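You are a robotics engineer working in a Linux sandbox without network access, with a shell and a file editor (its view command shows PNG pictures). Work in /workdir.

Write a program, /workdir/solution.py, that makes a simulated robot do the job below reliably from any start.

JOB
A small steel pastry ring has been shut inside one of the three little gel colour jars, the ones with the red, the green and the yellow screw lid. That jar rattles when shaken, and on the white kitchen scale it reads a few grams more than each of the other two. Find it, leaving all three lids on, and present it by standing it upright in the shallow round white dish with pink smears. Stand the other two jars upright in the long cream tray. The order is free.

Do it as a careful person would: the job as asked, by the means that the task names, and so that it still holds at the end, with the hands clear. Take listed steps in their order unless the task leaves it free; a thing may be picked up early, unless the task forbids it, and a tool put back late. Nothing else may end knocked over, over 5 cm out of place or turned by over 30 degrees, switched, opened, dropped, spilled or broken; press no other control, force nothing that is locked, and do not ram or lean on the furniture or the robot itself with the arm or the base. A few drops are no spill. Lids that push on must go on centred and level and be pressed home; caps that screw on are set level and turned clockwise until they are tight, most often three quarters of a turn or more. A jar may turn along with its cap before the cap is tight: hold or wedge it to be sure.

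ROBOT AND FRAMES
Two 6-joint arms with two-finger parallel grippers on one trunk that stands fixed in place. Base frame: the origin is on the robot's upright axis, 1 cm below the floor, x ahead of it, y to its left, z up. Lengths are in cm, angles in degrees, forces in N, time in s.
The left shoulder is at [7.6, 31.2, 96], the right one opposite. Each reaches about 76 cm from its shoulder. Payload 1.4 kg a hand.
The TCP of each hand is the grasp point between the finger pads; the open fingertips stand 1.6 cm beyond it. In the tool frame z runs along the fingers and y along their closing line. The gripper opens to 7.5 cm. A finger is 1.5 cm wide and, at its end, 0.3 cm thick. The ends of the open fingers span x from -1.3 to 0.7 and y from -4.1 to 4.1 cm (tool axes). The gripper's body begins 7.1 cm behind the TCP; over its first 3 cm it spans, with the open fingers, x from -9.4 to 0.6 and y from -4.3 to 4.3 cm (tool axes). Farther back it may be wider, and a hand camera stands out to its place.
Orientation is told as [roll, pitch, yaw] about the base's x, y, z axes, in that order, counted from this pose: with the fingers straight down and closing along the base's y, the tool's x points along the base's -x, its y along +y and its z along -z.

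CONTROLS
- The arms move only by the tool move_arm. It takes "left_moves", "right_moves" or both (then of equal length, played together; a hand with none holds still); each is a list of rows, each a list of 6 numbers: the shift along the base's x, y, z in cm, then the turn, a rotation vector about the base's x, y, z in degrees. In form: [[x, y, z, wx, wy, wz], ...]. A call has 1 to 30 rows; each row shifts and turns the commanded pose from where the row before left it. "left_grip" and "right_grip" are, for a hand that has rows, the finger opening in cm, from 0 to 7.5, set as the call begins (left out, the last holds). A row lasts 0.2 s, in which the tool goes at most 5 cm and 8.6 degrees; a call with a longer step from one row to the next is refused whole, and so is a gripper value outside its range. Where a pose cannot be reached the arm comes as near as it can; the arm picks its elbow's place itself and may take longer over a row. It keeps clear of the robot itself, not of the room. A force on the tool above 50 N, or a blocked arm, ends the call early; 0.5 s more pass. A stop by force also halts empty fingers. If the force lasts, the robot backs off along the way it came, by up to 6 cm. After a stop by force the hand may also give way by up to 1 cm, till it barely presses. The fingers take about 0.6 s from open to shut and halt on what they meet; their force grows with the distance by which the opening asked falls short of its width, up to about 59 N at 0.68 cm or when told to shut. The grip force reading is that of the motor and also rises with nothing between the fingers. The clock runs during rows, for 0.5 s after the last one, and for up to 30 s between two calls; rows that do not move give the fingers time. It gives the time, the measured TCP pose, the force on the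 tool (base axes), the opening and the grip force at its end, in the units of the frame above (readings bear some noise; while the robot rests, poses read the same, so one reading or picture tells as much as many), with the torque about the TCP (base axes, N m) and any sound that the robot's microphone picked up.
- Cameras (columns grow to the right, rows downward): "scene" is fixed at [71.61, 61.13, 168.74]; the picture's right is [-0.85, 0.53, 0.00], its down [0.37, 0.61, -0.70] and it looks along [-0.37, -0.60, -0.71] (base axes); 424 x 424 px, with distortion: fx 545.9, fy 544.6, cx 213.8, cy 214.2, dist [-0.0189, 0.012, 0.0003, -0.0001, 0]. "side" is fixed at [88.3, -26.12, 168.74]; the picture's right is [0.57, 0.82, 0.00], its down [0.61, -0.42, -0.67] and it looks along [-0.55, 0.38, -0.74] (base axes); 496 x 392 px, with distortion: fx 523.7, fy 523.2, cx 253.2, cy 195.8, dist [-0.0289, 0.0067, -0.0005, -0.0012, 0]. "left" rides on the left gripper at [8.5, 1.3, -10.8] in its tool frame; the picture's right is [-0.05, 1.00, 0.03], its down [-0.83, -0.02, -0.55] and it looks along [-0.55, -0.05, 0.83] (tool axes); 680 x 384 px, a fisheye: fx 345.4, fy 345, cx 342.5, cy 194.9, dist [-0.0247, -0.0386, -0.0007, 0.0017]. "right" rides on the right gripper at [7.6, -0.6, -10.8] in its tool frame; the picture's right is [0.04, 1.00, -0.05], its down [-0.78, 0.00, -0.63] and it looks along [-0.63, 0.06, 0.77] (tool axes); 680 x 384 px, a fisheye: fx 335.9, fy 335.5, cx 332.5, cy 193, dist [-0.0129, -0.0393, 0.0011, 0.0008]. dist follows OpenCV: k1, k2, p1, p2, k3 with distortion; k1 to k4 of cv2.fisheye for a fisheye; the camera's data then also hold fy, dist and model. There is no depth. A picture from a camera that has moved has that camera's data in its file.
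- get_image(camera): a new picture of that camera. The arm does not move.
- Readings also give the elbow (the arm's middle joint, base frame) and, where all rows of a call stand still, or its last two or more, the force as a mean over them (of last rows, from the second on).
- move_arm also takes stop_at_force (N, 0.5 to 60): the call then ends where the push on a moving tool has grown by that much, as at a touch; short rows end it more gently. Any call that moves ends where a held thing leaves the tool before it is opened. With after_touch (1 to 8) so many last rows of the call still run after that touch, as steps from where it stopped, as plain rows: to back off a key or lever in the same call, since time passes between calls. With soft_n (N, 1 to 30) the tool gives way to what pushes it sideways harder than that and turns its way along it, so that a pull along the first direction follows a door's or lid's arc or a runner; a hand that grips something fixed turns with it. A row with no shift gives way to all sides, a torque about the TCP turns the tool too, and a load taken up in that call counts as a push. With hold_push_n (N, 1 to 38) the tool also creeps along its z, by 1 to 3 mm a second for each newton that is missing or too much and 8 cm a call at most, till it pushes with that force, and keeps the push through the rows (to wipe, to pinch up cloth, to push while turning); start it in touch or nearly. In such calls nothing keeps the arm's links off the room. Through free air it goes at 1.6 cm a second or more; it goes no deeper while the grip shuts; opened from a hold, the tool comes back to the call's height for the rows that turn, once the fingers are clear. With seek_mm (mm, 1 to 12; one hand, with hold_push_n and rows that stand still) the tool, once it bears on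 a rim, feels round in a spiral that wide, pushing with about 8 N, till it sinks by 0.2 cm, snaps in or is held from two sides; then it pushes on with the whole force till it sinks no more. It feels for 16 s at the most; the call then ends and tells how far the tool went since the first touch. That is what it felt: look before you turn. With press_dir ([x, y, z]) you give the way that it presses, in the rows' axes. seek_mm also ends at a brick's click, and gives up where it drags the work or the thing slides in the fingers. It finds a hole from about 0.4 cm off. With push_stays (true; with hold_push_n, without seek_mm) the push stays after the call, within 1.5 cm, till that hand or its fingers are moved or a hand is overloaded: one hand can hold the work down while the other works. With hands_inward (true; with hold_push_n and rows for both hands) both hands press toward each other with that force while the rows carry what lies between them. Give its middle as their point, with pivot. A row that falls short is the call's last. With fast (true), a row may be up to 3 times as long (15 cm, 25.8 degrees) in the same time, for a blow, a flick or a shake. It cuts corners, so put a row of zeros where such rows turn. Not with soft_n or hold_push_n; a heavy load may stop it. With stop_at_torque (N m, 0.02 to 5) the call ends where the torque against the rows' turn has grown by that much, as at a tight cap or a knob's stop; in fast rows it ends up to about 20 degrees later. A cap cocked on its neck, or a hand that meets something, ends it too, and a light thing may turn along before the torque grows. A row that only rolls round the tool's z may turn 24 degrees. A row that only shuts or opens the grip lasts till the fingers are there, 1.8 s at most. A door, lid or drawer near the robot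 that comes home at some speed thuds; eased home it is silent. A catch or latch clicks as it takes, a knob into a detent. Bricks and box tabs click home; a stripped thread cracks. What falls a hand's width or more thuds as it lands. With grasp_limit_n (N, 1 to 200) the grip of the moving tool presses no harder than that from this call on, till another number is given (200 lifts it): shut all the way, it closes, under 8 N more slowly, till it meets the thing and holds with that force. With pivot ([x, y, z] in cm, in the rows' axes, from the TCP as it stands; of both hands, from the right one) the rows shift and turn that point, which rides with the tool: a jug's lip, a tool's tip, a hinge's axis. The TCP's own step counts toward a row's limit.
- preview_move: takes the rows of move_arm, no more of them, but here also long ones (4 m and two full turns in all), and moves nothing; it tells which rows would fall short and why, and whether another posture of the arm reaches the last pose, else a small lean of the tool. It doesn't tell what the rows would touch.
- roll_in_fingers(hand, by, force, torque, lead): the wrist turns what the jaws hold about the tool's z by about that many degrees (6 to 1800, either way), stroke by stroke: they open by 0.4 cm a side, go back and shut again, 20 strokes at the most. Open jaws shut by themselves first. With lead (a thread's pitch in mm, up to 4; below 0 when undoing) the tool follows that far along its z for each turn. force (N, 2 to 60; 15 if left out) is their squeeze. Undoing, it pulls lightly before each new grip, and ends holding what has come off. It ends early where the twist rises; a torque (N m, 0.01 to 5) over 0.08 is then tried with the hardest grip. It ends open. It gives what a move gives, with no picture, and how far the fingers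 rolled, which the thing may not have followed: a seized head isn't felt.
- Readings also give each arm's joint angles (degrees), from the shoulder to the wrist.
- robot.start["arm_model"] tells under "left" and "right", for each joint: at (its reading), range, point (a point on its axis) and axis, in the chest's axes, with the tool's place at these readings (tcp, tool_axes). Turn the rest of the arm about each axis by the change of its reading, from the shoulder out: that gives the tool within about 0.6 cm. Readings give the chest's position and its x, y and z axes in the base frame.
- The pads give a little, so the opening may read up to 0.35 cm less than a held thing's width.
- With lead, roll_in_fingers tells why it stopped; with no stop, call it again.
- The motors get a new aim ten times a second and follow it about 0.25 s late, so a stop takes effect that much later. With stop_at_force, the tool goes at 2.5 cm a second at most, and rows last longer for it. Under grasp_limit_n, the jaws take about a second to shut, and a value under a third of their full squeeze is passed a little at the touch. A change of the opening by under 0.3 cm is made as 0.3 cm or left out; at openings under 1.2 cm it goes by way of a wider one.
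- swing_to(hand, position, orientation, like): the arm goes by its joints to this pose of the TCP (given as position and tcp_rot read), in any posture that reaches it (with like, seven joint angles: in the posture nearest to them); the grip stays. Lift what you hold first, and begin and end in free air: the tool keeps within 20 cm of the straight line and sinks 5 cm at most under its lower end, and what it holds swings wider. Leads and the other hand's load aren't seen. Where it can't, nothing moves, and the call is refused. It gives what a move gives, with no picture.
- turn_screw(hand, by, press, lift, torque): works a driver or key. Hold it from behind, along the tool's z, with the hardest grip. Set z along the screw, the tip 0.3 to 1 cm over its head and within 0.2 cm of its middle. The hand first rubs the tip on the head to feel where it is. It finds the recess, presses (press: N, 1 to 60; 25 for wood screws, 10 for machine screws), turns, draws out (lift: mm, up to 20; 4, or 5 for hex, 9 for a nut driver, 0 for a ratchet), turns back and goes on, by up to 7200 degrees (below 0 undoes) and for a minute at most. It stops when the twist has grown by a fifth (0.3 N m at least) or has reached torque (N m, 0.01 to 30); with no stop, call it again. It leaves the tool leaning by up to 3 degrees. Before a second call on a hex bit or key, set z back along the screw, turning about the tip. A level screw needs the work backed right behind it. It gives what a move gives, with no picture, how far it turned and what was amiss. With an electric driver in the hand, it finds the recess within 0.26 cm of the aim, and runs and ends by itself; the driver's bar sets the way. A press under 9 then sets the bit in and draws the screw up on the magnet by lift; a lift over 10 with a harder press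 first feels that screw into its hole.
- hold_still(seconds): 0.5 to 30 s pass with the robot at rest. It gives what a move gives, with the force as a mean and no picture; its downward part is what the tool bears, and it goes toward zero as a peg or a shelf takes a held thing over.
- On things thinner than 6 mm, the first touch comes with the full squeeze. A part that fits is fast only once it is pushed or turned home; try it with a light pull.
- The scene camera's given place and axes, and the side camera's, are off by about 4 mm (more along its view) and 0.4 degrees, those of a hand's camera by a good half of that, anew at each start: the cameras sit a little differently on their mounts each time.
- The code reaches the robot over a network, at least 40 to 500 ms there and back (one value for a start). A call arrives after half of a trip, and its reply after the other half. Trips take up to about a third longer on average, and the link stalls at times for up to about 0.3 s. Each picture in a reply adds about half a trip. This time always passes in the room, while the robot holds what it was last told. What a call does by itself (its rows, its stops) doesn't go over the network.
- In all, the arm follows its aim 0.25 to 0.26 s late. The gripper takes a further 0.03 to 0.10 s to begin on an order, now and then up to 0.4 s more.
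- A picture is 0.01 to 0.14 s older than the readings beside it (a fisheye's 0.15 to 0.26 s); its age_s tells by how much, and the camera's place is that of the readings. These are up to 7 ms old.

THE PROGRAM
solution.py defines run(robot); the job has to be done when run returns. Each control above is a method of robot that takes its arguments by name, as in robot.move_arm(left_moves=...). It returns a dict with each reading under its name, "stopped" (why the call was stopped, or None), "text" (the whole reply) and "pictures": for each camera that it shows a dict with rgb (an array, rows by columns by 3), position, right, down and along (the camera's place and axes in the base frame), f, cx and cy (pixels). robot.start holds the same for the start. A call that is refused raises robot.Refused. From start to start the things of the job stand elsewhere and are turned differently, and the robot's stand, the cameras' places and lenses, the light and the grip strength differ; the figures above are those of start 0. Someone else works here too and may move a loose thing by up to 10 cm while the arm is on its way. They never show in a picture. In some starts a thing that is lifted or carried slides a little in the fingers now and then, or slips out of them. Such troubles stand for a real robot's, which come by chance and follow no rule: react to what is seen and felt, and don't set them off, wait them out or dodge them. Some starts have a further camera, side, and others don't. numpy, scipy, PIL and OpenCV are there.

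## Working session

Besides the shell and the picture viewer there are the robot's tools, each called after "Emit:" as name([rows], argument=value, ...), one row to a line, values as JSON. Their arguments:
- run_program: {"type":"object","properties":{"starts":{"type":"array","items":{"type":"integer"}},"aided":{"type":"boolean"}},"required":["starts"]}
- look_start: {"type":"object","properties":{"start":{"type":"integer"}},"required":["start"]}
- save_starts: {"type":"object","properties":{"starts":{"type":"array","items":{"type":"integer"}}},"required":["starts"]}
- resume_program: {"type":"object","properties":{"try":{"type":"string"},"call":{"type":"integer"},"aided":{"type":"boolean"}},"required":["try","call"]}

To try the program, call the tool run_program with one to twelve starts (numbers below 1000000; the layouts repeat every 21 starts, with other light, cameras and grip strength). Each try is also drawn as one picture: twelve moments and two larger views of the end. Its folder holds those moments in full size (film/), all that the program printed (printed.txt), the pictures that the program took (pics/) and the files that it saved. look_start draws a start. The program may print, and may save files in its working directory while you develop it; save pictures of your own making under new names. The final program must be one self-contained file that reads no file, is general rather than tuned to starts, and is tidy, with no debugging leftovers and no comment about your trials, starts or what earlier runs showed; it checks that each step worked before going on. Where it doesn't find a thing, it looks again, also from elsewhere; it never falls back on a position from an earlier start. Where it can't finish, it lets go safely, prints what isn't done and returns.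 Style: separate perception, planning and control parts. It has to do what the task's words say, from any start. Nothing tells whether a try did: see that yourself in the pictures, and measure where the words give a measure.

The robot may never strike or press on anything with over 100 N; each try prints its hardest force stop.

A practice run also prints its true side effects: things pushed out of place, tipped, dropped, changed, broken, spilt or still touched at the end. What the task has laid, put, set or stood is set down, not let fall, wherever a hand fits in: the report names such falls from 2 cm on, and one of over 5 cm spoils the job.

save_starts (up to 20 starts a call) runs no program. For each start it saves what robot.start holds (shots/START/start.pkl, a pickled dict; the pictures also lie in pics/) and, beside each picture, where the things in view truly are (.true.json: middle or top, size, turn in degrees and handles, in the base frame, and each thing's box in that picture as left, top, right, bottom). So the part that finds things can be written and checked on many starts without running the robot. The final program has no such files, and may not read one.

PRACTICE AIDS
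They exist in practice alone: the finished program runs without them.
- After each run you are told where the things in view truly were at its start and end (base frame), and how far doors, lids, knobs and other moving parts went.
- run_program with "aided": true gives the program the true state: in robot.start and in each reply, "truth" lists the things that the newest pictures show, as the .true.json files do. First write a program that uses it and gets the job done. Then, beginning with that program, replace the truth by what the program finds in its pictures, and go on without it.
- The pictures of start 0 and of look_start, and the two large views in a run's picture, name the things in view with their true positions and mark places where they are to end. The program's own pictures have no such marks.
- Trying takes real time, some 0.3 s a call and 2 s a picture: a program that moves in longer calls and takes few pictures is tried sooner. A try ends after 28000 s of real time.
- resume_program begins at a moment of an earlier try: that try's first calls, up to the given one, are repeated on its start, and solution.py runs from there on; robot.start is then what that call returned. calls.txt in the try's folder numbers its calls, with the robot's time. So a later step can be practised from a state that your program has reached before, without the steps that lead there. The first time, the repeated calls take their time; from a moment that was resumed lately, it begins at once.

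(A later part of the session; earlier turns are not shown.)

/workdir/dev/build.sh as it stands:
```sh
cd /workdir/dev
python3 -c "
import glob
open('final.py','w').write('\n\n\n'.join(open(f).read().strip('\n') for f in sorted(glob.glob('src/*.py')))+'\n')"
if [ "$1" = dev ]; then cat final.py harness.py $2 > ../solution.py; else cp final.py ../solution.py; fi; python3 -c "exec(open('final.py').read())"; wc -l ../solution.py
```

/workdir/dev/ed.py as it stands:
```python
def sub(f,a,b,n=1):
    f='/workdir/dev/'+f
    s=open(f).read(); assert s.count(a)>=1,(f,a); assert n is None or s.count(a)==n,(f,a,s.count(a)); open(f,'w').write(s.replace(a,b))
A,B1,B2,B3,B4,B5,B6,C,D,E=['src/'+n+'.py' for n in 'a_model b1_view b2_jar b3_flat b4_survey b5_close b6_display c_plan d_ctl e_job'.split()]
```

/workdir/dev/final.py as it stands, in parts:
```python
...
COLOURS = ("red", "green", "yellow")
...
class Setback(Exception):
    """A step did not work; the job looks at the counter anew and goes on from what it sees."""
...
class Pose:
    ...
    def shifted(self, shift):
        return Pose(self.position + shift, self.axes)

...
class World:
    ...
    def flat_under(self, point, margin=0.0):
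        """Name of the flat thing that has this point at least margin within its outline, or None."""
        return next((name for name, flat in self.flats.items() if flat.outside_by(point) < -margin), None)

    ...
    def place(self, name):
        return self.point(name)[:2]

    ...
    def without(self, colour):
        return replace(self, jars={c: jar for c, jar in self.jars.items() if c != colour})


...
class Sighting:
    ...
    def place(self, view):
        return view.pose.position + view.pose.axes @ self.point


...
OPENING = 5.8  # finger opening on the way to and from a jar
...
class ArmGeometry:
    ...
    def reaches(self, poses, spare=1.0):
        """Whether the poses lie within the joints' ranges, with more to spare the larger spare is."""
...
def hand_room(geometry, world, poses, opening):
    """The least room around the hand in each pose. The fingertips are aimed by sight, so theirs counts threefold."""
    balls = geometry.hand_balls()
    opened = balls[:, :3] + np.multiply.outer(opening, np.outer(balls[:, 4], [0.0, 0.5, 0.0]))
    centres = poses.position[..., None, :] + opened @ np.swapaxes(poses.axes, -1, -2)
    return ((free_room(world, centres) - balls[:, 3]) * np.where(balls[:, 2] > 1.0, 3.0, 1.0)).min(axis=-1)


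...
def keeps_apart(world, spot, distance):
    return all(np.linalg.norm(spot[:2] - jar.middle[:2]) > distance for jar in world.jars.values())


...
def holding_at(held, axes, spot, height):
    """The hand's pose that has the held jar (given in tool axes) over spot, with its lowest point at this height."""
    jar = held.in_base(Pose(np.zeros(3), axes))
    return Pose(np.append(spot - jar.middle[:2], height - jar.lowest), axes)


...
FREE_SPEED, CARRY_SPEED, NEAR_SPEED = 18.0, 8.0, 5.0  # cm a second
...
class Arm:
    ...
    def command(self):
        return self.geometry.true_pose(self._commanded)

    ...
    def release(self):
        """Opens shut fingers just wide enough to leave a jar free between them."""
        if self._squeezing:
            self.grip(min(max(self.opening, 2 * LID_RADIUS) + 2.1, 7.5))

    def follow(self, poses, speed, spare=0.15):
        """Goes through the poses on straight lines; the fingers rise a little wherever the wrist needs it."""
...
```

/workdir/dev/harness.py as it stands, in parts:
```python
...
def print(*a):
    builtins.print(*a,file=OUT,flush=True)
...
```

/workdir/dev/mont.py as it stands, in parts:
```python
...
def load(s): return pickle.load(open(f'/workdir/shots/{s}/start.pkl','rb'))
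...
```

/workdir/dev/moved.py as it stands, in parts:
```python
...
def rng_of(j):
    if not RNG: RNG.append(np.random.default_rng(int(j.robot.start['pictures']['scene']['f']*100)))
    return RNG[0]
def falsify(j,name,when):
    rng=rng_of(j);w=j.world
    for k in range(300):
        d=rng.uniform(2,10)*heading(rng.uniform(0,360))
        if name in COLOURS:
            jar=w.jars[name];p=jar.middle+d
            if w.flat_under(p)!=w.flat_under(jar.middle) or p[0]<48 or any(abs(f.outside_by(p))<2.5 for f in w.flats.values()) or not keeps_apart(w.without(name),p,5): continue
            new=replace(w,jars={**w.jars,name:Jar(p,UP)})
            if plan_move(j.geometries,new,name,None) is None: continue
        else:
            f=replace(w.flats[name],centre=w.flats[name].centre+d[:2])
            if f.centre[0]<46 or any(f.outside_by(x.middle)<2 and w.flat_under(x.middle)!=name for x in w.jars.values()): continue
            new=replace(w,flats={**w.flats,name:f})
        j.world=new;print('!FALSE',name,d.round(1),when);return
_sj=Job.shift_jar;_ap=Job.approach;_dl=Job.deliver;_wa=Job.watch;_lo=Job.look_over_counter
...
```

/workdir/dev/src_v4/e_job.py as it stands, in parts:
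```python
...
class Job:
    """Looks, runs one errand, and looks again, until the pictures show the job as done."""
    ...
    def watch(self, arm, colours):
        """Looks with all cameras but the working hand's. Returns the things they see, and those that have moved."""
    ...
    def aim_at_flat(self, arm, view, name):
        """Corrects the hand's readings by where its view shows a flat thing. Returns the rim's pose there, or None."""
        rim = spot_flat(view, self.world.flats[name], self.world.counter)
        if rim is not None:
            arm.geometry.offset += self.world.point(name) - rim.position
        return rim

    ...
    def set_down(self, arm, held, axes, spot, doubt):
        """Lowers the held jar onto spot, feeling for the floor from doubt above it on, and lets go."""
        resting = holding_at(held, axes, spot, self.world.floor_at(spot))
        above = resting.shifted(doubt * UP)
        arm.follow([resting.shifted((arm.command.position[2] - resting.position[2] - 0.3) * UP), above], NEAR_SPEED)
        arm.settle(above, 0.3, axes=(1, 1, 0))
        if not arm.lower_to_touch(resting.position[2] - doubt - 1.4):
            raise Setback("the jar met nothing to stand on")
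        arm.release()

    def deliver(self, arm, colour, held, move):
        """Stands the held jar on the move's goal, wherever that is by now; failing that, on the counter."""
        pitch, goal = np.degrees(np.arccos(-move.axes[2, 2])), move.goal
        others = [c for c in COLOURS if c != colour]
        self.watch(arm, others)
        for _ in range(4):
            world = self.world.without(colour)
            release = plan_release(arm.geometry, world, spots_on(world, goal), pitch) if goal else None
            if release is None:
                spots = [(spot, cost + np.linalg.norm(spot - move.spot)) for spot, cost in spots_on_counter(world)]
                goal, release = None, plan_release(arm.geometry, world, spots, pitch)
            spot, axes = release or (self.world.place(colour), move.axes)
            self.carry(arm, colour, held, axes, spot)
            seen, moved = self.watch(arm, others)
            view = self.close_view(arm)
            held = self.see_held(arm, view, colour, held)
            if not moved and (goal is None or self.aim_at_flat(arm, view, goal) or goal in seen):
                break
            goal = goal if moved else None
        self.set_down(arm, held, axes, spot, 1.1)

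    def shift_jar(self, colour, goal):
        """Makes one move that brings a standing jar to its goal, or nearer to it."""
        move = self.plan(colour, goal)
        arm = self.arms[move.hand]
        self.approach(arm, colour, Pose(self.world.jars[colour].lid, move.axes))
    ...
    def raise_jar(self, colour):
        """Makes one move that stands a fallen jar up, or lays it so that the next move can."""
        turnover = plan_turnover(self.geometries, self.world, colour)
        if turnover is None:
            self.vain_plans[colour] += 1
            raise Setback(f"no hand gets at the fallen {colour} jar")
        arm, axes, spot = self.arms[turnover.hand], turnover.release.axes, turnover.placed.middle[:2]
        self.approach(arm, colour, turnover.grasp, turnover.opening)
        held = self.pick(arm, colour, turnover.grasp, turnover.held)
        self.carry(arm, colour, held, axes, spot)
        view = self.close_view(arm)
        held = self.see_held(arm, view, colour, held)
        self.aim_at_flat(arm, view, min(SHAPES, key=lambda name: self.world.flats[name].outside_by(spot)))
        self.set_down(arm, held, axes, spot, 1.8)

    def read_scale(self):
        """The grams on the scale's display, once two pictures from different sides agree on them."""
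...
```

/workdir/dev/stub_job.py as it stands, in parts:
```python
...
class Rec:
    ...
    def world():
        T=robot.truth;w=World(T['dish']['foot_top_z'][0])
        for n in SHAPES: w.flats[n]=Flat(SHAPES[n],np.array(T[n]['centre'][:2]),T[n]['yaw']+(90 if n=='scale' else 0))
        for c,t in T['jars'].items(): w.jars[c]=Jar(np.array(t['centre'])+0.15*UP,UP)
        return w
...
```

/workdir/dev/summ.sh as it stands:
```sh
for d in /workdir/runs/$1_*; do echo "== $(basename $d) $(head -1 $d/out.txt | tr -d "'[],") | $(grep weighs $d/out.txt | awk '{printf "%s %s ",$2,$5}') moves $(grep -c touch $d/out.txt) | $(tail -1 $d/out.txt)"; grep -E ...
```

View /workdir/dev/m0.png

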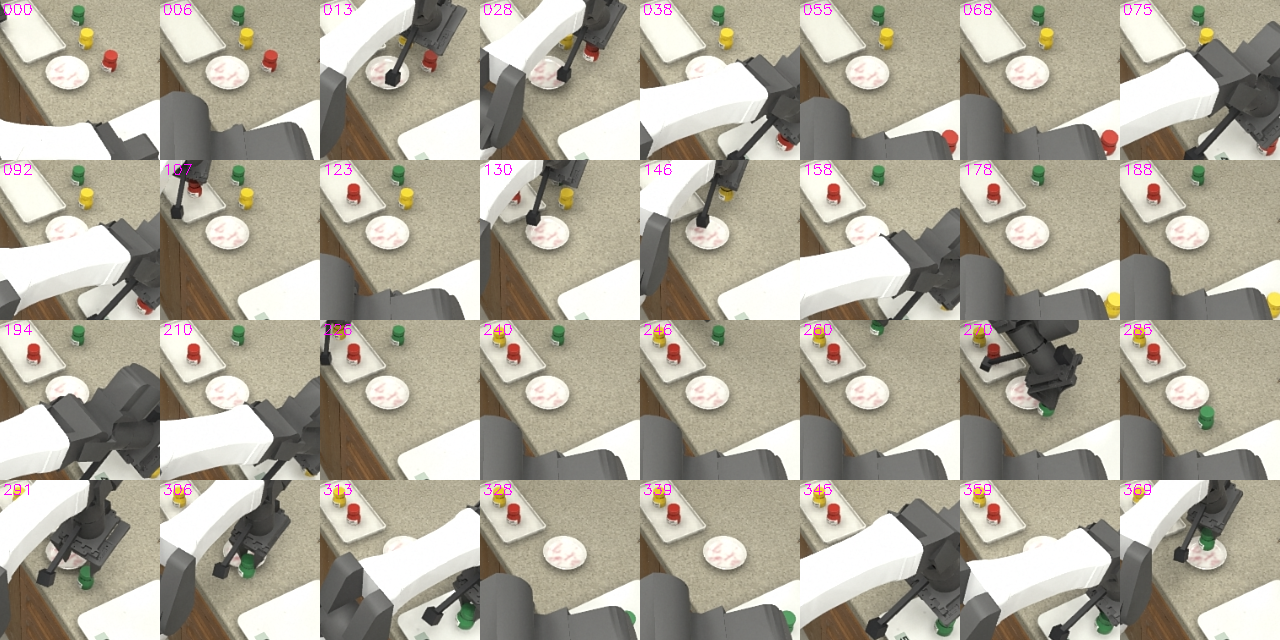

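```bash
cd /workdir/runs/026_start2105 && python3 - <<'EOF'
import glob,json,cv2,numpy as np
fs=[f for f in sorted(glob.glob('pics/*.png')) if 291<=int(f[5:8])<=309];print(fs)
ims=[]
for f in fs:
    if 'scene' in f: continue
    j=json.load(open(f[:-3]+'json'));print(f,np.round(j['position'],1))
    im=cv2.imread(f)
    if 'side' not in f: im=im[::-1,::-1]
    im=cv2.resize(im,(544,307));cv2.putText(im,f[5:],(2,14),0,0.5,(255,0,255),1);ims.append(im)
while len(ims)%3: ims.append(ims[0]*0)
cv2.imwrite('/workdir/dev/m0.png',np.vstack([np.hstack(ims[k:k+3]) for k in range(0,len(ims),3)]))
EOF
```

```text
['pics/291_scene.png', 'pics/292_left.png', 'pics/293_side.png', 'pics/294_right.png', 'pics/296_right.png', 'pics/299_right.png', 'pics/305_right.png', 'pics/306_scene.png', 'pics/307_left.png', 'pics/308_side.png']
pics/292_left.png [ 15.4  39.  115.9]
pics/293_side.png [ 83.2  35.5 163.2]
pics/294_right.png [ 32.4 -17.1 110.1]
pics/296_right.png [ 34.5 -15.6 106.7]
pics/299_right.png [ 36.5 -14.6 103.3]
pics/305_right.png [ 36.6 -14.6 106.4]
pics/307_left.png [ 15.4  39.  115.9]
pics/308_side.png [ 83.2  35.5 163.2]
```

View /workdir/dev/m0.png

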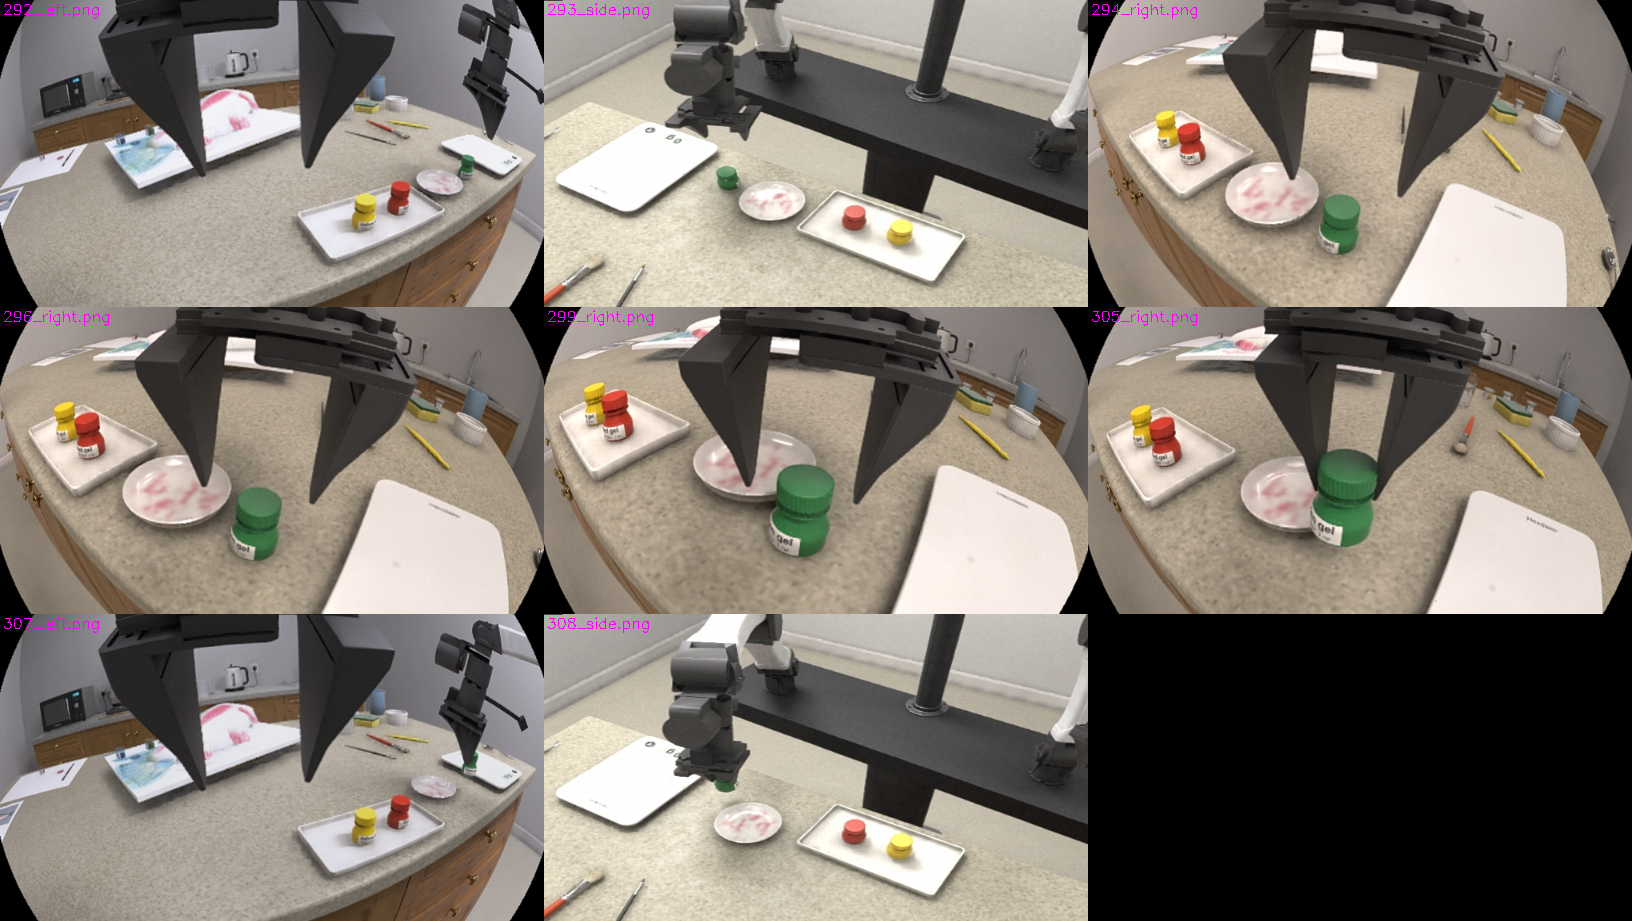

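```bash
cd /workdir/dev && cat > e11.py <<'EOF'
exec(open('ed.py').read())
sub(E,'''from doubt above it on, and lets go."""''','''from doubt above it on."""''')
sub(E,'''            raise Setback("the jar met nothing to stand on")
        arm.release()
''','''            raise Setback("the jar met nothing to stand on")
''')
sub(E,'''            if not moved and (goal is None or self.aim_at_flat(arm, view, goal) or goal in seen):
                break
            goal = goal if moved else None
        self.set_down(arm, held, axes, spot, 1.1)
''','''            if not moved and (goal is None or self.aim_at_flat(arm, view, goal) or goal in seen):
                self.set_down(arm, held, axes, spot, 1.1)
                _, moved = self.watch(arm, others)
                if not moved:
                    arm.release()
                    return
            goal = goal if moved else None
        raise Setback(f"the place for the {colour} jar keeps changing")
''')
sub(E,'''        self.set_down(arm, held, axes, spot, 1.8)
''','''        self.set_down(arm, held, axes, spot, 1.8)
        arm.release()
''')
EOF
python3 e11.py; cat > moved2.py <<'EOF'
exec_marker=0
_sd=Job.set_down
def sj(j,c,g):
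    j.mode=4;j.low=rng_of(j).random()<0.3
    return _sj(j,c,g)
def sd(j,arm,held,axes,spot,doubt):
    g=j.world.flat_under(spot)
    if j.low and g and doubt<1.5:
        j.low=False;w=j.world;c=min(COLOURS,key=lambda c:0 if c==j.colour else 1)
        for k in range(30):
            falsify(j,g,'low');s=spot+j.world.place(g)-w.place(g);p=holding_at(held,axes,s,w.counter+0.3)
            if keeps_apart(w.without(c),s,6.5) and keeps_apart(w.without(c),(s+spot)/2,6) and arm.geometry.reaches(p) and hand_room(arm.geometry,replace(w.without(c),flats={}),p,OPENING)>0.5 and np.linalg.norm(s-spot)<7:
                arm.follow([arm.command.shifted(np.append(s-spot,0))],CARRY_SPEED);spot=s;print('!TAKEN',g,(j.world.place(g)-w.place(g)).round(1));break
            j.world=w
    return _sd(j,arm,held,axes,spot,doubt)
def dl(j,arm,c,held,move):
    j.colour=c;return _dl(j,arm,c,held,move)
Job.shift_jar=sj;Job.set_down=sd;Job.deliver=dl;Job.look_over_counter=_lo;Job.approach=_ap
EOF
sed "s/print('!FALSE',name,d.round(1),when);//; s/f.centre\[0\]<46/d[0]<-1/" moved.py > mv.py; cat moved2.py >> mv.py; sh build.sh dev mv.py; sed -n '/def deliver/,/keeps changing/p' src/e_job.py
```

```text
1804 ../solution.py
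    def deliver(self, arm, colour, held, move):
        """Stands the held jar on the move's goal, wherever that is by now; failing that, on the counter."""
        pitch, goal = np.degrees(np.arccos(-move.axes[2, 2])), move.goal
        others = [c for c in COLOURS if c != colour]
        self.watch(arm, others)
        for _ in range(4):
            world = self.world.without(colour)
            release = plan_release(arm.geometry, world, spots_on(world, goal), pitch) if goal else None
            if release is None:
                spots = [(spot, cost + np.linalg.norm(spot - move.spot)) for spot, cost in spots_on_counter(world)]
                goal, release = None, plan_release(arm.geometry, world, spots, pitch)
            spot, axes = release or (self.world.place(colour), move.axes)
            self.carry(arm, colour, held, axes, spot)
            seen, moved = self.watch(arm, others)
            view = self.close_view(arm)
            held = self.see_held(arm, view, colour, held)
            if not moved and (goal is None or self.aim_at_flat(arm, view, goal) or goal in seen):
                self.set_down(arm, held, axes, spot, 1.1)
                _, moved = self.watch(arm, others)
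                if not moved:
                    arm.release()
                    return
            goal = goal if moved else None
        raise Setback(f"the place for the {colour} jar keeps changing")
```

Emit:
run_program(starts=[62,63,64,65,66,67,78,69], aided=true)

```text
start 62: the program ran to its end; ended at 434 s after 422 calls; force stops 0; side effects: none; picture: runs/027_start62/film.png
truly, at the start (base frame, cm): gel color jar middle [62.9, 7.8, 92.6], turned -111.0 degrees; pot tray top [49.3, 18.8, 90.8], turned -90.0 degrees; gel color jar middle [58.3, -12.9, 92.6], turned -114.0 degrees; gel color jar middle [60.3, -5.9, 92.6], turned -96.0 degrees; mixing dish middle [47.0, -10.1, 91.3], turned 77.0 degrees; kitchen scale middle [49.5, -31.0, 91.4], turned -41.0 degrees; pot tray middle [49.3, 18.8, 91.2], turned -90.0 degrees; kitchen scale tare button middle [48.1, -41.1, 92.5], slid to -0.0 (shut 0.0, open 0.2); jar lid middle [58.3, -12.9, 94.5], turned -114.0 degrees; top supply cabinet drawer middle [61.9, -26.6, 77.7], slid to 0.0 (shut 0.0, open 47.5); teaspoon middle [49.8, -52.7, 91.3], turned 5.0 degrees; jar lid middle [60.3, -5.9, 94.5], turned -96.0 degrees; jar lid middle [62.9, 7.8, 94.5], turned -111.0 degrees; second supply cabinet drawer middle [61.9, -26.6, 63.5], slid to 0.0 (shut 0.0, open 47.5); right island cupboard door middle [47.0, 18.9, 51.1], turned to 0.0 degrees (shut 0.0, open 108.0)
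truly, at the end (base frame, cm): gel color jar middle [49.0, 23.6, 93.0], turned -121.0 degrees; pot tray top [49.4, 18.8, 90.8], turned -90.0 degrees; gel color jar middle [49.4, 14.8, 93.0], turned -87.0 degrees; gel color jar middle [46.6, -10.0, 93.0], turned -93.0 degrees; mixing dish middle [47.0, -10.1, 91.3], turned 77.0 degrees; kitchen scale tare button middle [48.1, -41.1, 92.5], slid to -0.0 (shut 0.0, open 0.2); kitchen scale middle [49.5, -31.0, 91.4], turned -41.0 degrees; jar lid middle [49.0, 23.6, 94.9], turned -121.0 degrees; pot tray middle [49.4, 18.8, 91.2], turned -90.0 degrees; jar lid middle [49.4, 14.8, 94.9], turned -87.0 degrees; teaspoon middle [49.8, -52.7, 91.3], turned 5.0 degrees; jar lid middle [46.6, -10.0, 94.9], turned -93.0 degrees
truly, parts that move: kitchen scale tare button slides from 0 (shut) to 2 (open) mm: -0 at the start, -0 to -0 on the way, -0 at the end; top supply cabinet drawer slides from 0 (shut) to 475 (open) mm: 0 at the start, 0 to 0 on the way, 0 at the end; second supply cabinet drawer slides from 0 (shut) to 475 (open) mm: 0 at the start, 0 to 0 on the way, 0 at the end; right island cupboard door turns from 0 (shut) to 108 (open) degrees: 0 at the start, 0 to 0 on the way, 0 at the end

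start 63: the program ran to its end; ended at 460 s after 371 calls; force stops 0; side effects: none; picture: runs/027_start63/film.png
truly, at the start (base frame, cm): gel color jar middle [53.8, 20.4, 93.1], turned -72.0 degrees; pot tray top [38.5, 18.3, 91.3], turned 111.0 degrees; gel color jar middle [56.6, -3.1, 93.1], turned -100.0 degrees; gel color jar middle [56.2, 8.4, 93.1], turned -71.0 degrees; mixing dish middle [42.9, -0.6, 91.7], turned -155.0 degrees; kitchen scale tare button middle [42.7, -21.0, 92.9], slid to -0.0 (shut 0.0, open 0.2); kitchen scale middle [52.7, -19.4, 91.9], turned -114.0 degrees; teaspoon middle [53.8, -36.7, 91.7], turned -41.0 degrees; pot tray middle [38.5, 18.3, 91.7], turned 111.0 degrees; top supply cabinet drawer middle [61.1, -13.9, 78.1], slid to 0.0 (shut 0.0, open 47.5); jar lid middle [56.6, -3.1, 95.0], turned -100.0 degrees; jar lid middle [53.8, 20.4, 95.0], turned -72.0 degrees; second supply cabinet drawer middle [61.1, -13.9, 63.9], slid to 0.0 (shut 0.0, open 47.5)
truly, at the end (base frame, cm): gel color jar middle [36.7, 22.8, 93.5], turned -76.0 degrees; pot tray top [38.5, 18.3, 91.3], turned 111.0 degrees; gel color jar middle [39.6, 14.2, 93.5], turned -74.0 degrees; gel color jar middle [42.6, -0.5, 93.5], turned -56.0 degrees; mixing dish middle [43.5, -0.1, 91.7], turned -155.0 degrees; jar lid middle [36.7, 22.8, 95.4], turned -76.0 degrees; kitchen scale tare button middle [42.7, -21.0, 92.9], slid to -0.0 (shut 0.0, open 0.2); pot tray middle [38.5, 18.3, 91.7], turned 111.0 degrees; jar lid middle [39.6, 14.2, 95.4], turned -74.0 degrees; teaspoon middle [53.8, -36.7, 91.7], turned -41.0 degrees; kitchen scale middle [52.7, -19.4, 91.9], turned -114.0 degrees; jar lid middle [42.6, -0.5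, 95.4], turned -56.0 degrees
truly, parts that move: kitchen scale tare button slides from 0 (shut) to 2 (open) mm: -0 at the start, -0 to -0 on the way, -0 at the end; top supply cabinet drawer slides from 0 (shut) to 475 (open) mm: 0 at the start, 0 to 0 on the way, 0 at the end; second supply cabinet drawer slides from 0 (shut) to 475 (open) mm: 0 at the start, 0 to 0 on the way, 0 at the end; right island cupboard door turns from 0 (shut) to 108 (open) degrees: 0 at the start, 0 to 0 on the way, 0 at the end

start 64: the program ran to its end; ended at 486 s after 441 calls; force stops 0; side effects: none; picture: runs/027_start64/film.png
truly, at the start (base frame, cm): gel color jar middle [51.0, 7.8, 92.4], turned -103.0 degrees; pot tray top [40.4, 18.7, 90.6], turned -174.0 degrees; gel color jar middle [52.5, -1.6, 92.4], turned -80.0 degrees; gel color jar middle [51.6, -8.8, 92.4], turned -92.0 degrees; mixing dish middle [41.9, -3.0, 91.0], turned 74.0 degrees; pot tray middle [40.4, 18.7, 91.0], turned -174.0 degrees; kitchen scale tare button middle [42.4, -39.9, 92.2], slid to -0.0 (shut 0.0, open 0.2); teaspoon middle [46.4, -47.9, 91.0], turned 29.0 degrees; kitchen scale middle [46.9, -30.7, 91.2], turned -58.0 degrees; jar lid middle [51.0, 7.8, 94.3], turned -103.0 degrees; jar lid middle [52.5, -1.6, 94.3], turned -80.0 degrees
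truly, at the end (base frame, cm): gel color jar middle [48.7, 16.6, 92.8], turned -79.0 degrees; pot tray top [40.4, 18.7, 90.6], turned -174.0 degrees; gel color jar middle [36.3, 18.9, 92.8], turned -55.0 degrees; gel color jar middle [41.6, -2.7, 92.8], turned -85.0 degrees; mixing dish middle [42.3, -3.3, 91.0], turned 74.0 degrees; jar lid middle [36.3, 18.9, 94.7], turned -55.0 degrees; kitchen scale tare button middle [42.4, -39.9, 92.2], slid to -0.0 (shut 0.0, open 0.2); kitchen scale middle [46.9, -30.7, 91.2], turned -58.0 degrees; pot tray middle [40.4, 18.7, 91.0], turned -174.0 degrees; teaspoon middle [46.4, -47.9, 91.0], turned 29.0 degrees; jar lid middle [48.7, 16.6, 94.7], turned -79.0 degrees; jar lid middle [41.6, -2.7, 94.7], turned -85.0 degrees; top supply cabinet drawer middle [54.0, -23.4, 77.4], slid to 0.0 (shut 0.0, open 47.5)
truly, parts that move: kitchen scale tare button slides from 0 (shut) to 2 (open) mm: -0 at the start, -0 to -0 on the way, -0 at the end; top supply cabinet drawer slides from 0 (shut) to 475 (open) mm: 0 at the start, 0 to 0 on the way, 0 at the end; second supply cabinet drawer slides from 0 (shut) to 475 (open) mm: 0 at the start, 0 to 0 on the way, 0 at the end; right island cupboard door turns from 0 (shut) to 108 (open) degrees: 0 at the start, 0 to 0 on the way, 0 at the end

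start 65: the program ran to its end; ended at 506 s after 426 calls; force stops 0; side effects: none; picture: runs/027_start65/film.png
truly, at the start (base frame, cm): gel color jar middle [53.5, 5.4, 91.2], turned -105.0 degrees; pot tray top [41.3, 6.4, 89.4], turned -85.0 degrees; gel color jar middle [52.0, -3.2, 91.2], turned -84.0 degrees; gel color jar middle [53.7, -10.1, 91.2], turned -68.0 degrees; mixing dish middle [38.6, -13.0, 89.9], turned 110.0 degrees; kitchen scale tare button middle [43.3, -39.5, 91.1], slid to -0.0 (shut 0.0, open 0.2); kitchen scale middle [51.0, -32.8, 90.0], turned -82.0 degrees; top supply cabinet drawer middle [57.9, -25.4, 76.3], slid to 0.0 (shut 0.0, open 47.5); jar lid middle [53.7, -10.1, 93.1], turned -68.0 degrees; teaspoon middle [54.2, -52.9, 89.9], turned 7.0 degrees; jar lid middle [52.0, -3.2, 93.1], turned -84.0 degrees; pot tray middle [41.3, 6.4, 89.8], turned -85.0 degrees; second supply cabinet drawer middle [57.9, -25.4, 62.1], slid to 0.0 (shut 0.0, open 47.5); wide brush middle [73.9, -20.9, 89.8], turned 91.0 degrees; jar lid middle [53.5, 5.4, 93.1], turned -105.0 degrees
truly, at the end (base frame, cm): gel color jar middle [40.6, 10.1, 91.6], turned -93.0 degrees; pot tray top [41.3, 6.5, 89.4], turned -85.0 degrees; gel color jar middle [41.4, 1.4, 91.6], turned -73.0 degrees; gel color jar middle [38.3, -13.7, 91.6], turned -89.0 degrees; mixing dish middle [38.6, -13.0, 89.9], turned 110.0 degrees; kitchen scale tare button middle [43.3, -39.5, 91.1], slid to -0.0 (shut 0.0, open 0.2); jar lid middle [38.3, -13.7, 93.5], turned -89.0 degrees; kitchen scale middle [51.0, -32.8, 90.0], turned -82.0 degrees; jar lid middle [40.6, 10.1, 93.5], turned -93.0 degrees; teaspoon middle [54.2, -52.9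, 89.9], turned 7.0 degrees; pot tray middle [41.3, 6.5, 89.8], turned -85.0 degrees; jar lid middle [41.4, 1.4, 93.5], turned -73.0 degrees
truly, parts that move: kitchen scale tare button slides from 0 (shut) to 2 (open) mm: -0 at the start, -0 to -0 on the way, -0 at the end; top supply cabinet drawer slides from 0 (shut) to 475 (open) mm: 0 at the start, 0 to 0 on the way, 0 at the end; second supply cabinet drawer slides from 0 (shut) to 475 (open) mm: 0 at the start, 0 to 0 on the way, 0 at the end; right island cupboard door turns from 0 (shut) to 108 (open) degrees: 0 at the start, 0 to 0 on the way, 0 at the end

start 66: the program ran to its end; ended at 524 s after 472 calls; force stops 0; side effects: none; picture: runs/027_start66/film.png
truly, at the start (base frame, cm): gel color jar middle [54.1, -7.7, 91.3], turned -75.0 degrees; pot tray top [46.0, 12.3, 89.5], turned -95.0 degrees; gel color jar middle [54.9, 1.8, 91.3], turned -92.0 degrees; gel color jar middle [56.5, 10.7, 91.3], turned -80.0 degrees; mixing dish middle [45.3, -7.3, 89.9], turned -21.0 degrees; kitchen scale tare button middle [38.6, -31.7, 91.1], slid to -0.0 (shut 0.0, open 0.2); kitchen scale middle [46.9, -25.7, 90.1], turned -87.0 degrees; pot tray middle [46.0, 12.3, 89.9], turned -95.0 degrees; teaspoon middle [51.3, -44.5, 89.9], turned -71.0 degrees; top supply cabinet drawer middle [58.2, -22.3, 76.3], slid to 0.0 (shut 0.0, open 47.5); jar lid middle [56.5, 10.7, 93.2], turned -80.0 degrees; jar lid middle [54.1, -7.7, 93.2], turned -75.0 degrees; jar lid middle [54.9, 1.8, 93.2], turned -92.0 degrees; second supply cabinet drawer middle [58.2, -22.3, 62.1], slid to 0.0 (shut 0.0, open 47.5); right island cupboard door middle [39.3, 21.7, 49.8], turned to 0.0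 degrees (shut 0.0, open 108.0); wide brush middle [73.1, -21.2, 89.8], turned 110.0 degrees
truly, at the end (base frame, cm): gel color jar middle [45.7, 7.8, 91.7], turned -57.0 degrees; pot tray top [46.0, 12.3, 89.5], turned -95.0 degrees; gel color jar middle [46.8, 16.4, 91.7], turned -78.0 degrees; gel color jar middle [45.9, -7.2, 91.7], turned 41.0 degrees; mixing dish middle [45.6, -7.2, 89.9], turned -21.0 degrees; kitchen scale tare button middle [38.6, -31.7, 91.1], slid to -0.0 (shut 0.0, open 0.2); kitchen scale middle [46.9, -25.7, 90.1], turned -87.0 degrees; jar lid middle [46.8, 16.4, 93.6], turned -78.0 degrees; teaspoon middle [51.3, -44.5, 89.9], turned -71.0 degrees; jar lid middle [45.9, -7.2, 93.6], turned 41.0 degrees; pot tray middle [46.0, 12.3, 89.9], turned -95.0 degrees; jar lid middle [45.7, 7.8, 93.6], turned -57.0 degrees
truly, parts that move: kitchen scale tare button slides from 0 (shut) to 2 (open) mm: -0 at the start, -0 to -0 on the way, -0 at the end; top supply cabinet drawer slides from 0 (shut) to 475 (open) mm: 0 at the start, 0 to 0 on the way, 0 at the end; second supply cabinet drawer slides from 0 (shut) to 475 (open) mm: 0 at the start, 0 to 0 on the way, 0 at the end; right island cupboard door turns from 0 (shut) to 108 (open) degrees: 0 at the start, 0 to 0 on the way, 0 at the end

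start 67: the program ran to its end; ended at 513 s after 426 calls; force stops 0; side effects: none; picture: runs/027_start67/film.png
truly, at the start (base frame, cm): gel color jar middle [57.8, 5.8, 91.4], turned -73.0 degrees; pot tray top [45.6, 6.6, 89.6], turned 73.0 degrees; gel color jar middle [57.9, -1.1, 91.4], turned -93.0 degrees; gel color jar middle [56.3, -9.8, 91.4], turned -99.0 degrees; mixing dish middle [44.2, -11.5, 90.0], turned 172.0 degrees; kitchen scale tare button middle [42.4, -37.7, 91.2], slid to -0.0 (shut 0.0, open 0.2); kitchen scale middle [52.1, -34.5, 90.2], turned -104.0 degrees; pot tray middle [45.6, 6.6, 90.0], turned 73.0 degrees; jar lid middle [56.3, -9.8, 93.3], turned -99.0 degrees; top supply cabinet drawer middle [61.2, -25.3, 76.4], slid to 0.0 (shut 0.0, open 47.5); teaspoon middle [51.7, -52.9, 90.0], turned -18.0 degrees; jar lid middle [57.8, 5.8, 93.3], turned -73.0 degrees; bag of sugar middle [52.4, 37.3, 57.7], turned -105.0 degrees; jar lid middle [57.9, -1.1, 93.3], turned -93.0 degrees; second supply cabinet drawer middle [61.2, -25.3, 62.2], slid to 0.0 (shut 0.0, open 47.5); right island cupboard door middle [40.7, 18.0, 49.9], turned to 0.0 degrees (shut 0.0, open 108.0)
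truly, at the end (base frame, cm): gel color jar middle [47.1, 10.4, 91.8], turned -63.0 degrees; pot tray top [45.6, 6.6, 89.6], turned 73.0 degrees; gel color jar middle [43.8, 0.8, 91.8], turned -85.0 degrees; gel color jar middle [43.7, -11.2, 91.8], turned -100.0 degrees; mixing dish middle [44.4, -11.4, 90.0], turned 172.0 degrees; kitchen scale tare button middle [42.4, -37.7, 91.2], slid to -0.0 (shut 0.0, open 0.2); kitchen scale middle [52.1, -34.5, 90.2], turned -104.0 degrees; jar lid middle [43.7, -11.2, 93.7], turned -100.0 degrees; jar lid middle [47.1, 10.4, 93.7], turned -63.0 degrees; teaspoon middle [51.7, -52.9, 90.0], turned -18.0 degrees; pot tray middle [45.6, 6.6, 90.0], turned 73.0 degrees; jar lid middle [43.8, 0.8, 93.7], turned -85.0 degrees
truly, parts that move: kitchen scale tare button slides from 0 (shut) to 2 (open) mm: -0 at the start, -0 to -0 on the way, -0 at the end; top supply cabinet drawer slides from 0 (shut) to 475 (open) mm: 0 at the start, 0 to 0 on the way, 0 at the end; second supply cabinet drawer slides from 0 (shut) to 475 (open) mm: 0 at the start, 0 to 0 on the way, 0 at the end; right island cupboard door turns from 0 (shut) to 108 (open) degrees: 0 at the start, 0 to 0 on the way, 0 at the end

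start 78: the program ran to its end; ended at 560 s after 524 calls; force stops 0; side effects: none; picture: runs/027_start78/film.png
truly, at the start (base frame, cm): gel color jar middle [65.9, -5.6, 93.0], turned -99.0 degrees; pot tray top [53.9, 17.9, 91.2], turned 99.0 degrees; gel color jar middle [67.9, 15.2, 93.0], turned -77.0 degrees; gel color jar middle [65.9, 3.7, 93.0], turned -94.0 degrees; mixing dish middle [52.4, -7.2, 91.6], turned 156.0 degrees; pot tray middle [53.9, 17.9, 91.6], turned 99.0 degrees; kitchen scale tare button middle [59.9, -31.5, 92.8], slid to -0.0 (shut 0.0, open 0.2); kitchen scale middle [66.7, -23.9, 91.8], turned -75.0 degrees; teaspoon middle [62.0, -47.3, 91.6], turned 8.0 degrees; jar lid middle [67.9, 15.2, 94.9], turned -77.0 degrees; top supply cabinet drawer middle [71.9, -18.8, 78.0], slid to 0.0 (shut 0.0, open 47.5); jar lid middle [65.9, -5.6, 94.9], turned -99.0 degrees; jar lid middle [65.9, 3.7, 94.9], turned -94.0 degrees; right island cupboard door middle [50.7, 24.1, 51.5], turned to 0.0 degrees (shut 0.0, open 108.0); second supply cabinet drawer middle [71.9, -18.8, 63.8], slid to 0.0 (shut 0.0, open 47.5); left island cupboard door middle [49.8, 52.9, 51.5], turned to 0.0 degrees (shut 0.0, open 108.0)
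truly, at the end (base frame, cm): gel color jar middle [57.8, 9.1, 93.4], turned -99.0 degrees; pot tray top [54.9, 17.4, 91.2], turned 97.0 degrees; gel color jar middle [54.4, 21.6, 93.4], turned -73.0 degrees; gel color jar middle [61.8, -8.7, 93.4], turned -113.0 degrees; mixing dish middle [62.6, -7.2, 91.6], turned 156.0 degrees; jar lid middle [54.4, 21.6, 95.3], turned -73.0 degrees; kitchen scale tare button middle [59.9, -31.5, 92.8], slid to -0.0 (shut 0.0, open 0.2); pot tray middle [54.9, 17.4, 91.6], turned 97.0 degrees; teaspoon middle [62.0, -47.3, 91.6], turned 8.0 degrees; jar lid middle [57.8, 9.1, 95.3], turned -99.0 degrees
truly, parts that move: kitchen scale tare button slides from 0 (shut) to 2 (open) mm: -0 at the start, -0 to -0 on the way, -0 at the end; top supply cabinet drawer slides from 0 (shut) to 475 (open) mm: 0 at the start, 0 to 0 on the way, 0 at the end; right island cupboard door turns from 0 (shut) to 108 (open) degrees: 0 at the start, 0 to 0 on the way, 0 at the end; second supply cabinet drawer slides from 0 (shut) to 475 (open) mm: 0 at the start, 0 to 0 on the way, 0 at the end; left island cupboard door turns from 0 (shut) to 108 (open) degrees: 0 at the start, 0 to 0 on the way, 0 at the end

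start 69: the program ran to its end; ended at 560 s after 489 calls; force stops 0; side effects: none; picture: runs/027_start69/film.png
truly, at the start (base frame, cm): gel color jar middle [54.7, 17.8, 92.4], turned -85.0 degrees; pot tray top [44.2, 21.4, 90.6], turned 91.0 degrees; gel color jar middle [55.6, 5.5, 92.4], turned -96.0 degrees; gel color jar middle [55.4, -5.1, 92.4], turned -102.0 degrees; mixing dish middle [46.9, -3.7, 91.0], turned -91.0 degrees; pot tray middle [44.2, 21.4, 91.0], turned 91.0 degrees; kitchen scale tare button middle [48.0, -19.7, 92.2], slid to -0.0 (shut 0.0, open 0.2); teaspoon middle [49.2, -40.3, 91.0], turned -44.0 degrees; jar lid middle [54.7, 17.8, 94.3], turned -85.0 degrees; kitchen scale middle [57.8, -22.3, 91.2], turned -138.0 degrees; jar lid middle [55.6, 5.5, 94.3], turned -96.0 degrees; top supply cabinet drawer middle [61.3, -16.0, 77.4], slid to 0.0 (shut 0.0, open 47.5); jar lid middle [55.4, -5.1, 94.3], turned -102.0 degrees; right island cupboard door middle [38.4, 26.1, 50.9], turned to 0.0 degrees (shut 0.0, open 108.0); second supply cabinet drawer middle [61.3, -16.0, 63.2], slid to 0.0 (shut 0.0, open 47.5)
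truly, at the end (base frame, cm): gel color jar middle [43.8, 26.0, 92.8], turned -79.0 degrees; pot tray top [44.3, 21.5, 90.6], turned 91.0 degrees; gel color jar middle [44.3, 17.6, 92.8], turned -81.0 degrees; gel color jar middle [46.6, -3.2, 92.8], turned -97.0 degrees; mixing dish middle [47.1, -3.9, 91.0], turned -91.0 degrees; jar lid middle [43.8, 26.0, 94.7], turned -79.0 degrees; jar lid middle [44.3, 17.6, 94.7], turned -79.0 degrees; pot tray middle [44.3, 21.5, 91.0], turned 91.0 degrees; teaspoon middle [49.2, -40.3, 91.0], turned -44.0 degrees; kitchen scale tare button middle [48.0, -19.7, 92.2], slid to -0.0 (shut 0.0, open 0.2); kitchen scale middle [57.8, -22.3, 91.2], turned -138.0 degrees; jar lid middle [46.6, -3.2, 94.7], turned -97.0 degrees
truly, parts that move: kitchen scale tare button slides from 0 (shut) to 2 (open) mm: -0 at the start, -0 to -0 on the way, -0 at the end; top supply cabinet drawer slides from 0 (shut) to 475 (open) mm: 0 at the start, 0 to 0 on the way, 0 at the end; right island cupboard door turns from 0 (shut) to 108 (open) degrees: 0 at the start, 0 to 0 on the way, 0 at the end; second supply cabinet drawer slides from 0 (shut) to 475 (open) mm: 0 at the start, 0 to 0 on the way, 0 at the end
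```

```bash
cd /workdir/dev && sh summ.sh 027 40 | cut -c1-150
```

```text
== 027_start62 cams scene right left side | yellow 47 green 53 red 47  moves 8 | real time 783 calls 423
== 027_start63 cams scene right left side | yellow 43 green 50 red 43  moves 8 | real time 774 calls 372
!TAKEN scale [ 2.6 -0.9]
   #50 watch unseen [] moved ['scale'] dz 0.2 common [-0.1 -0.3] rel [ 0.   0.  17.4  0.1  0.2  0.1] tilts [] bare 80
!TAKEN dish [2.5 0.3]
   #233 watch unseen [] moved ['dish'] dz 0.2 common [-0.1 -0.3] rel [ 0.1 21.1  0.2  0.5  0.2  0.2] tilts [] bare 86
  !MOVED dish [43.2, -0.3, 91.7] [43.4, -0.1, 91.7] shift_jar/deliver/set_down 298.9 [26.9, 36.01, 110.48] [44.1, -0.11, 94.93]
== 027_start64 cams scene right left | green 52 yellow 45 red 47  moves 8 | real time 857 calls 442
  !JAR green [46.8, -30.3, 95.8] [46.7, -26.7, 94.2] 0 shift_jar/deliver/carry 83.2 [26.93, 35.97, 110.83] [47.51, -25.97, 99.44]
  !TEXT 83.2 shift_jar/deliver/carry ['stopped in row 3 (right hand): the held thing left the tool; the commanded pose is now the measured one']
Setback: the right arm stopped short (stopped in row 3 (right hand): the held thing left the tool; the commanded pose is now the measured one).
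Setback: the jar slipped out of the fingers.
  !JAR green [46.2, -22.7, 96.0] [46.2, -22.6, 94.2] 0 let_go 109.9 [26.93, 35.96, 110.83] [47.04, -22.28, 98.82]
  !TEXT 244.4 shift_jar/pick ['stopped in row 4 (left hand): the held thing left the tool; the commanded pose is now the measured one']
Setback: the left arm stopped short (stopped in row 4 (left hand): the held thing left the tool; the commanded pose is now the measured one).
!TAKEN dish [2.  1.5]
   #263 watch unseen [] moved ['dish'] dz 0.3 common [ 0.1 -0.1] rel [ 0.1 21.3  0.1  0.4  0.2  0.1] tilts [] bare 103
!TAKEN tray [ 2.8 -2.3]
== 027_start65 cams scene right left side | green 49 yellow 44 red 43  moves 9 | real time 883 calls 427
!TAKEN scale [-0.8 -4.9]
   #52 watch unseen [] moved ['scale'] dz -0.7 common [ 0.  -0.2] rel [ 0.  28.2  0.   0.1  0.2  0.3] tilts [] bare 85
!TAKEN tray [ 1.6 -2.3]
   #287 watch unseen [] moved ['tray'] dz -0.5 common [ 0.2 -0.2] rel [ 0.   0.  33.3  0.   0.4  0.1] tilts [] bare 95
== 027_start66 cams scene right left | red 47 yellow 47 green 53  moves 10 | real time 943 calls 473
!TAKEN scale [5.3 3.6]
   #139 watch unseen [] moved ['scale'] dz -0.4 common [-0.2 -0.5] rel [ 0.1  0.1 23.7  0.   0.2  0.1] tilts [] bare 39
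Setback: the jar slipped out of the fingers.
  !JAR yellow [52.2, -18.6, 95.2] [52.1, -18.9, 93.1] 0 let_go 208.5 [27.1, 36.03, 110.79] [52.46, -17.84, 98.46]
!TAKEN dish [ 4.2 -1.9]
  !MOVED dish [45.3, -7.3, 89.9] [45.5, -7.5, 90.8] shift_jar/deliver/set_down 356.5 [27.1, 36.03, 110.8] [50.09, -8.4, 94.52]
  !MOVED dish [45.6, -7.5, 91.0] [45.4, -7.4, 90.6] shift_jar/deliver/set_down 358.3 [27.1, 36.03, 110.8] [49.17, -8.34, 94.47]
  !MOVED dish [45.4, -7.4, 90.6] [45.6, -7.6, 91.1] shift_jar/deliver/set_down 359.1 [27.1, 36.03, 110.8] [49.29, -8.26, 94.29]
  !MOVED dish [45.6, -7.5, 91.0] [45.3, -7.4, 90.3] shift_jar/deliver/set_down 361.7 [27.1, 36.03, 110.8] [49.2, -8.27, 94.59]
  !MOVED dish [45.3, -7.4, 90.2] [45.3, -7.4, 89.9] shift_jar/deliver 365.0 [27.1, 36.03, 110.8] [49.25, -8.22, 94.62]
  !JAR green [48.7, -9.5, 92.7] [44.9, -7.7, 91.3] 94 shift_jar/deliver 365.0 [27.1, 36.03, 110.8] [49.25, -8.22, 94.62]
  TURN green [44.7 -8.3 91.1] dish tilt 94 az 146 cost 11.6 6.4 right sw 27 p 46 yz 0.00 -> sw 45 p 46 yz 0.00 lie [54.7 -6.3] None
  !JAR green [45.0, -7.7, 91.3] [44.8, -7.8, 93.5] 93 raise_jar/pick 397.4 [27.1, 36.03, 110.8] [44.06, -7.61, 95.33]
  !JAR green [44.8, -7.8, 93.5] [45.0, -7.7, 94.6] 93 raise_jar/carry 398.8 [27.1, 36.03, 110.8] [44.21, -7.51, 96.39]
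  !JAR green [45.0, -7.7, 94.6] [48.7, -7.0, 95.7] 93 raise_jar/carry 400.1 [27.1, 36.03, 110.8] [47.98, -6.88, 97.39]
  !JAR green [48.7, -7.0, 95.7] [52.5, -6.0, 94.9] 93 raise_jar/carry 401.3 [27.1, 36.03, 110.8] [51.79, -5.96, 96.58]
  !JAR green [52.5, -6.0, 94.9] [55.0, -5.3, 94.8] 93 raise_jar/carry 402.3 [27.1, 36.03, 110.8] [54.35, -5.37, 96.38]
  !JAR green [55.0, -5.3, 94.8] [55.3, -6.0, 92.9] 93 raise_jar/set_down 403.9 [27.1, 36.03, 110.8] [54.63, -6.03, 94.46]
  TURN green [55.5 -6.2 90.6] None tilt 94 az 162 cost 0.6 5.2 right sw -45 p 46 yz 0.00 -> sw 114 p -44 yz -0.00 UP [ 54.7 -12.3] None
  !JAR green [55.4, -11.7, 91.4] [55.0, -11.5, 91.3] 0 raise_jar 472.8 [27.1, 36.03, 110.8] [54.6, -11.2, 94.15]
== 027_start67 cams scene right left | green 50 yellow 44 red 44  moves 9 | real time 892 calls 427
Setback: the jar slipped out of the fingers.
  !JAR green [50.4, -29.7, 94.6] [50.3, -29.8, 93.2] 0 let_go 96.8 [26.91, 35.94, 110.75] [50.9, -29.37, 97.08]
!TAKEN dish [0.6 2.2]
!TAKEN tray [ 1.8 -3.6]
   #303 watch unseen [] moved ['tray'] dz 0.8 common [ 0.2 -0.3] rel [ 0.   0.1 33.4  0.1  0.1  0.4] tilts [] bare 77
== 027_start69 cams scene right left side | green 53 yellow 47 red 47  moves 10 | real time 966 calls 490
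  !JAR yellow [45.6, 16.1, 95.5] [44.1, 17.6, 93.3] 2 shift_jar/deliver/set_down 291.0 [27.6, 36.68, 110.96] [43.7, 19.46, 97.44]
  !JAR yellow [44.1, 17.6, 93.3] [44.3, 17.7, 92.8] 1 shift_jar/deliver/set_down 292.0 [27.6, 36.68, 110.96] [43.74, 19.5, 97.07]
  !JAR red [57.7, -21.9, 94.5] [58.2, -21.8, 94.2] 0 shift_jar/deliver 412.2 [28.0, 36.4, 110.79] [58.59, -21.43, 97.8]
!TAKEN tray [1.3 2. ]
   #465 watch unseen [] moved ['tray'] dz -0.3 common [-0.4 -0.2] rel [24.1  0.   0.1  0.1  0.1  0. ] tilts [] bare 48
== 027_start78 cams scene right left side | red 45 green 51 yellow 45  moves 11 | real time 989 calls 525
!TAKEN tray [ 2.3 -2. ]
  !MOVED tray [54.0, 17.9, 91.6] [54.1, 17.6, 91.6] shift_jar/deliver 121.9 [27.39, 35.96, 111.17] [56.18, 10.5, 95.24]
  !JAR red [56.7, 10.0, 93.4] [57.2, 9.3, 93.4] 0 shift_jar/deliver 121.9 [27.39, 35.96, 111.17] [56.18, 10.5, 95.24]
   #131 aim None [-0.7  0.5 -0.3]
  !MOVED dish [52.4, -7.2, 91.6] [61.7, -7.7, 91.6] g/look_over_counter/withdraw 179.6 [49.78, 3.65, 101.77] [26.16, -36.27, 112.34]
  !MOVED dish [61.7, -7.7, 91.6] [62.1, -7.5, 91.6] shift_jar/deliver/set_down 287.7 [27.98, 35.24, 110.79] [61.33, -7.31, 95.13]
  !MOVED dish [62.1, -7.4, 91.6] [62.4, -7.3, 91.6] shift_jar/deliver/set_down 290.1 [27.98, 35.24, 110.79] [61.71, -7.1, 95.14]
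  !MOVED dish [62.4, -7.3, 91.6] [62.7, -7.2, 91.6] shift_jar/deliver/set_down 290.9 [27.98, 35.24, 110.79] [61.96, -6.99, 95.13]
  !JAR green [61.5, -7.8, 93.4] [61.8, -8.7, 93.4] 0 shift_jar/deliver 297.1 [27.98, 35.24, 110.79] [61.6, -7.17, 95.07]
!TAKEN scale [2.8 2.4]
   #364 watch unseen [] moved ['scale'] dz -0.1 common [-0.3 -0. ] rel [ 0.1  0.1 19.   0.1  0.   0.3] tilts [] bare 91
!TAKEN tray [3.6 3. ]
  !MOVED tray [54.1, 17.6, 91.6] [54.5, 17.5, 91.6] shift_jar/deliver/set_down 532.6 [56.89, 24.89, 94.61] [27.12, -35.82, 110.85]
   #498 watch unseen [] moved ['tray'] dz -0.0 common [-0.4 -0.1] rel [ 0.3  0.1 23.4  0.1  0.2  0.1] tilts [] bare 84
```

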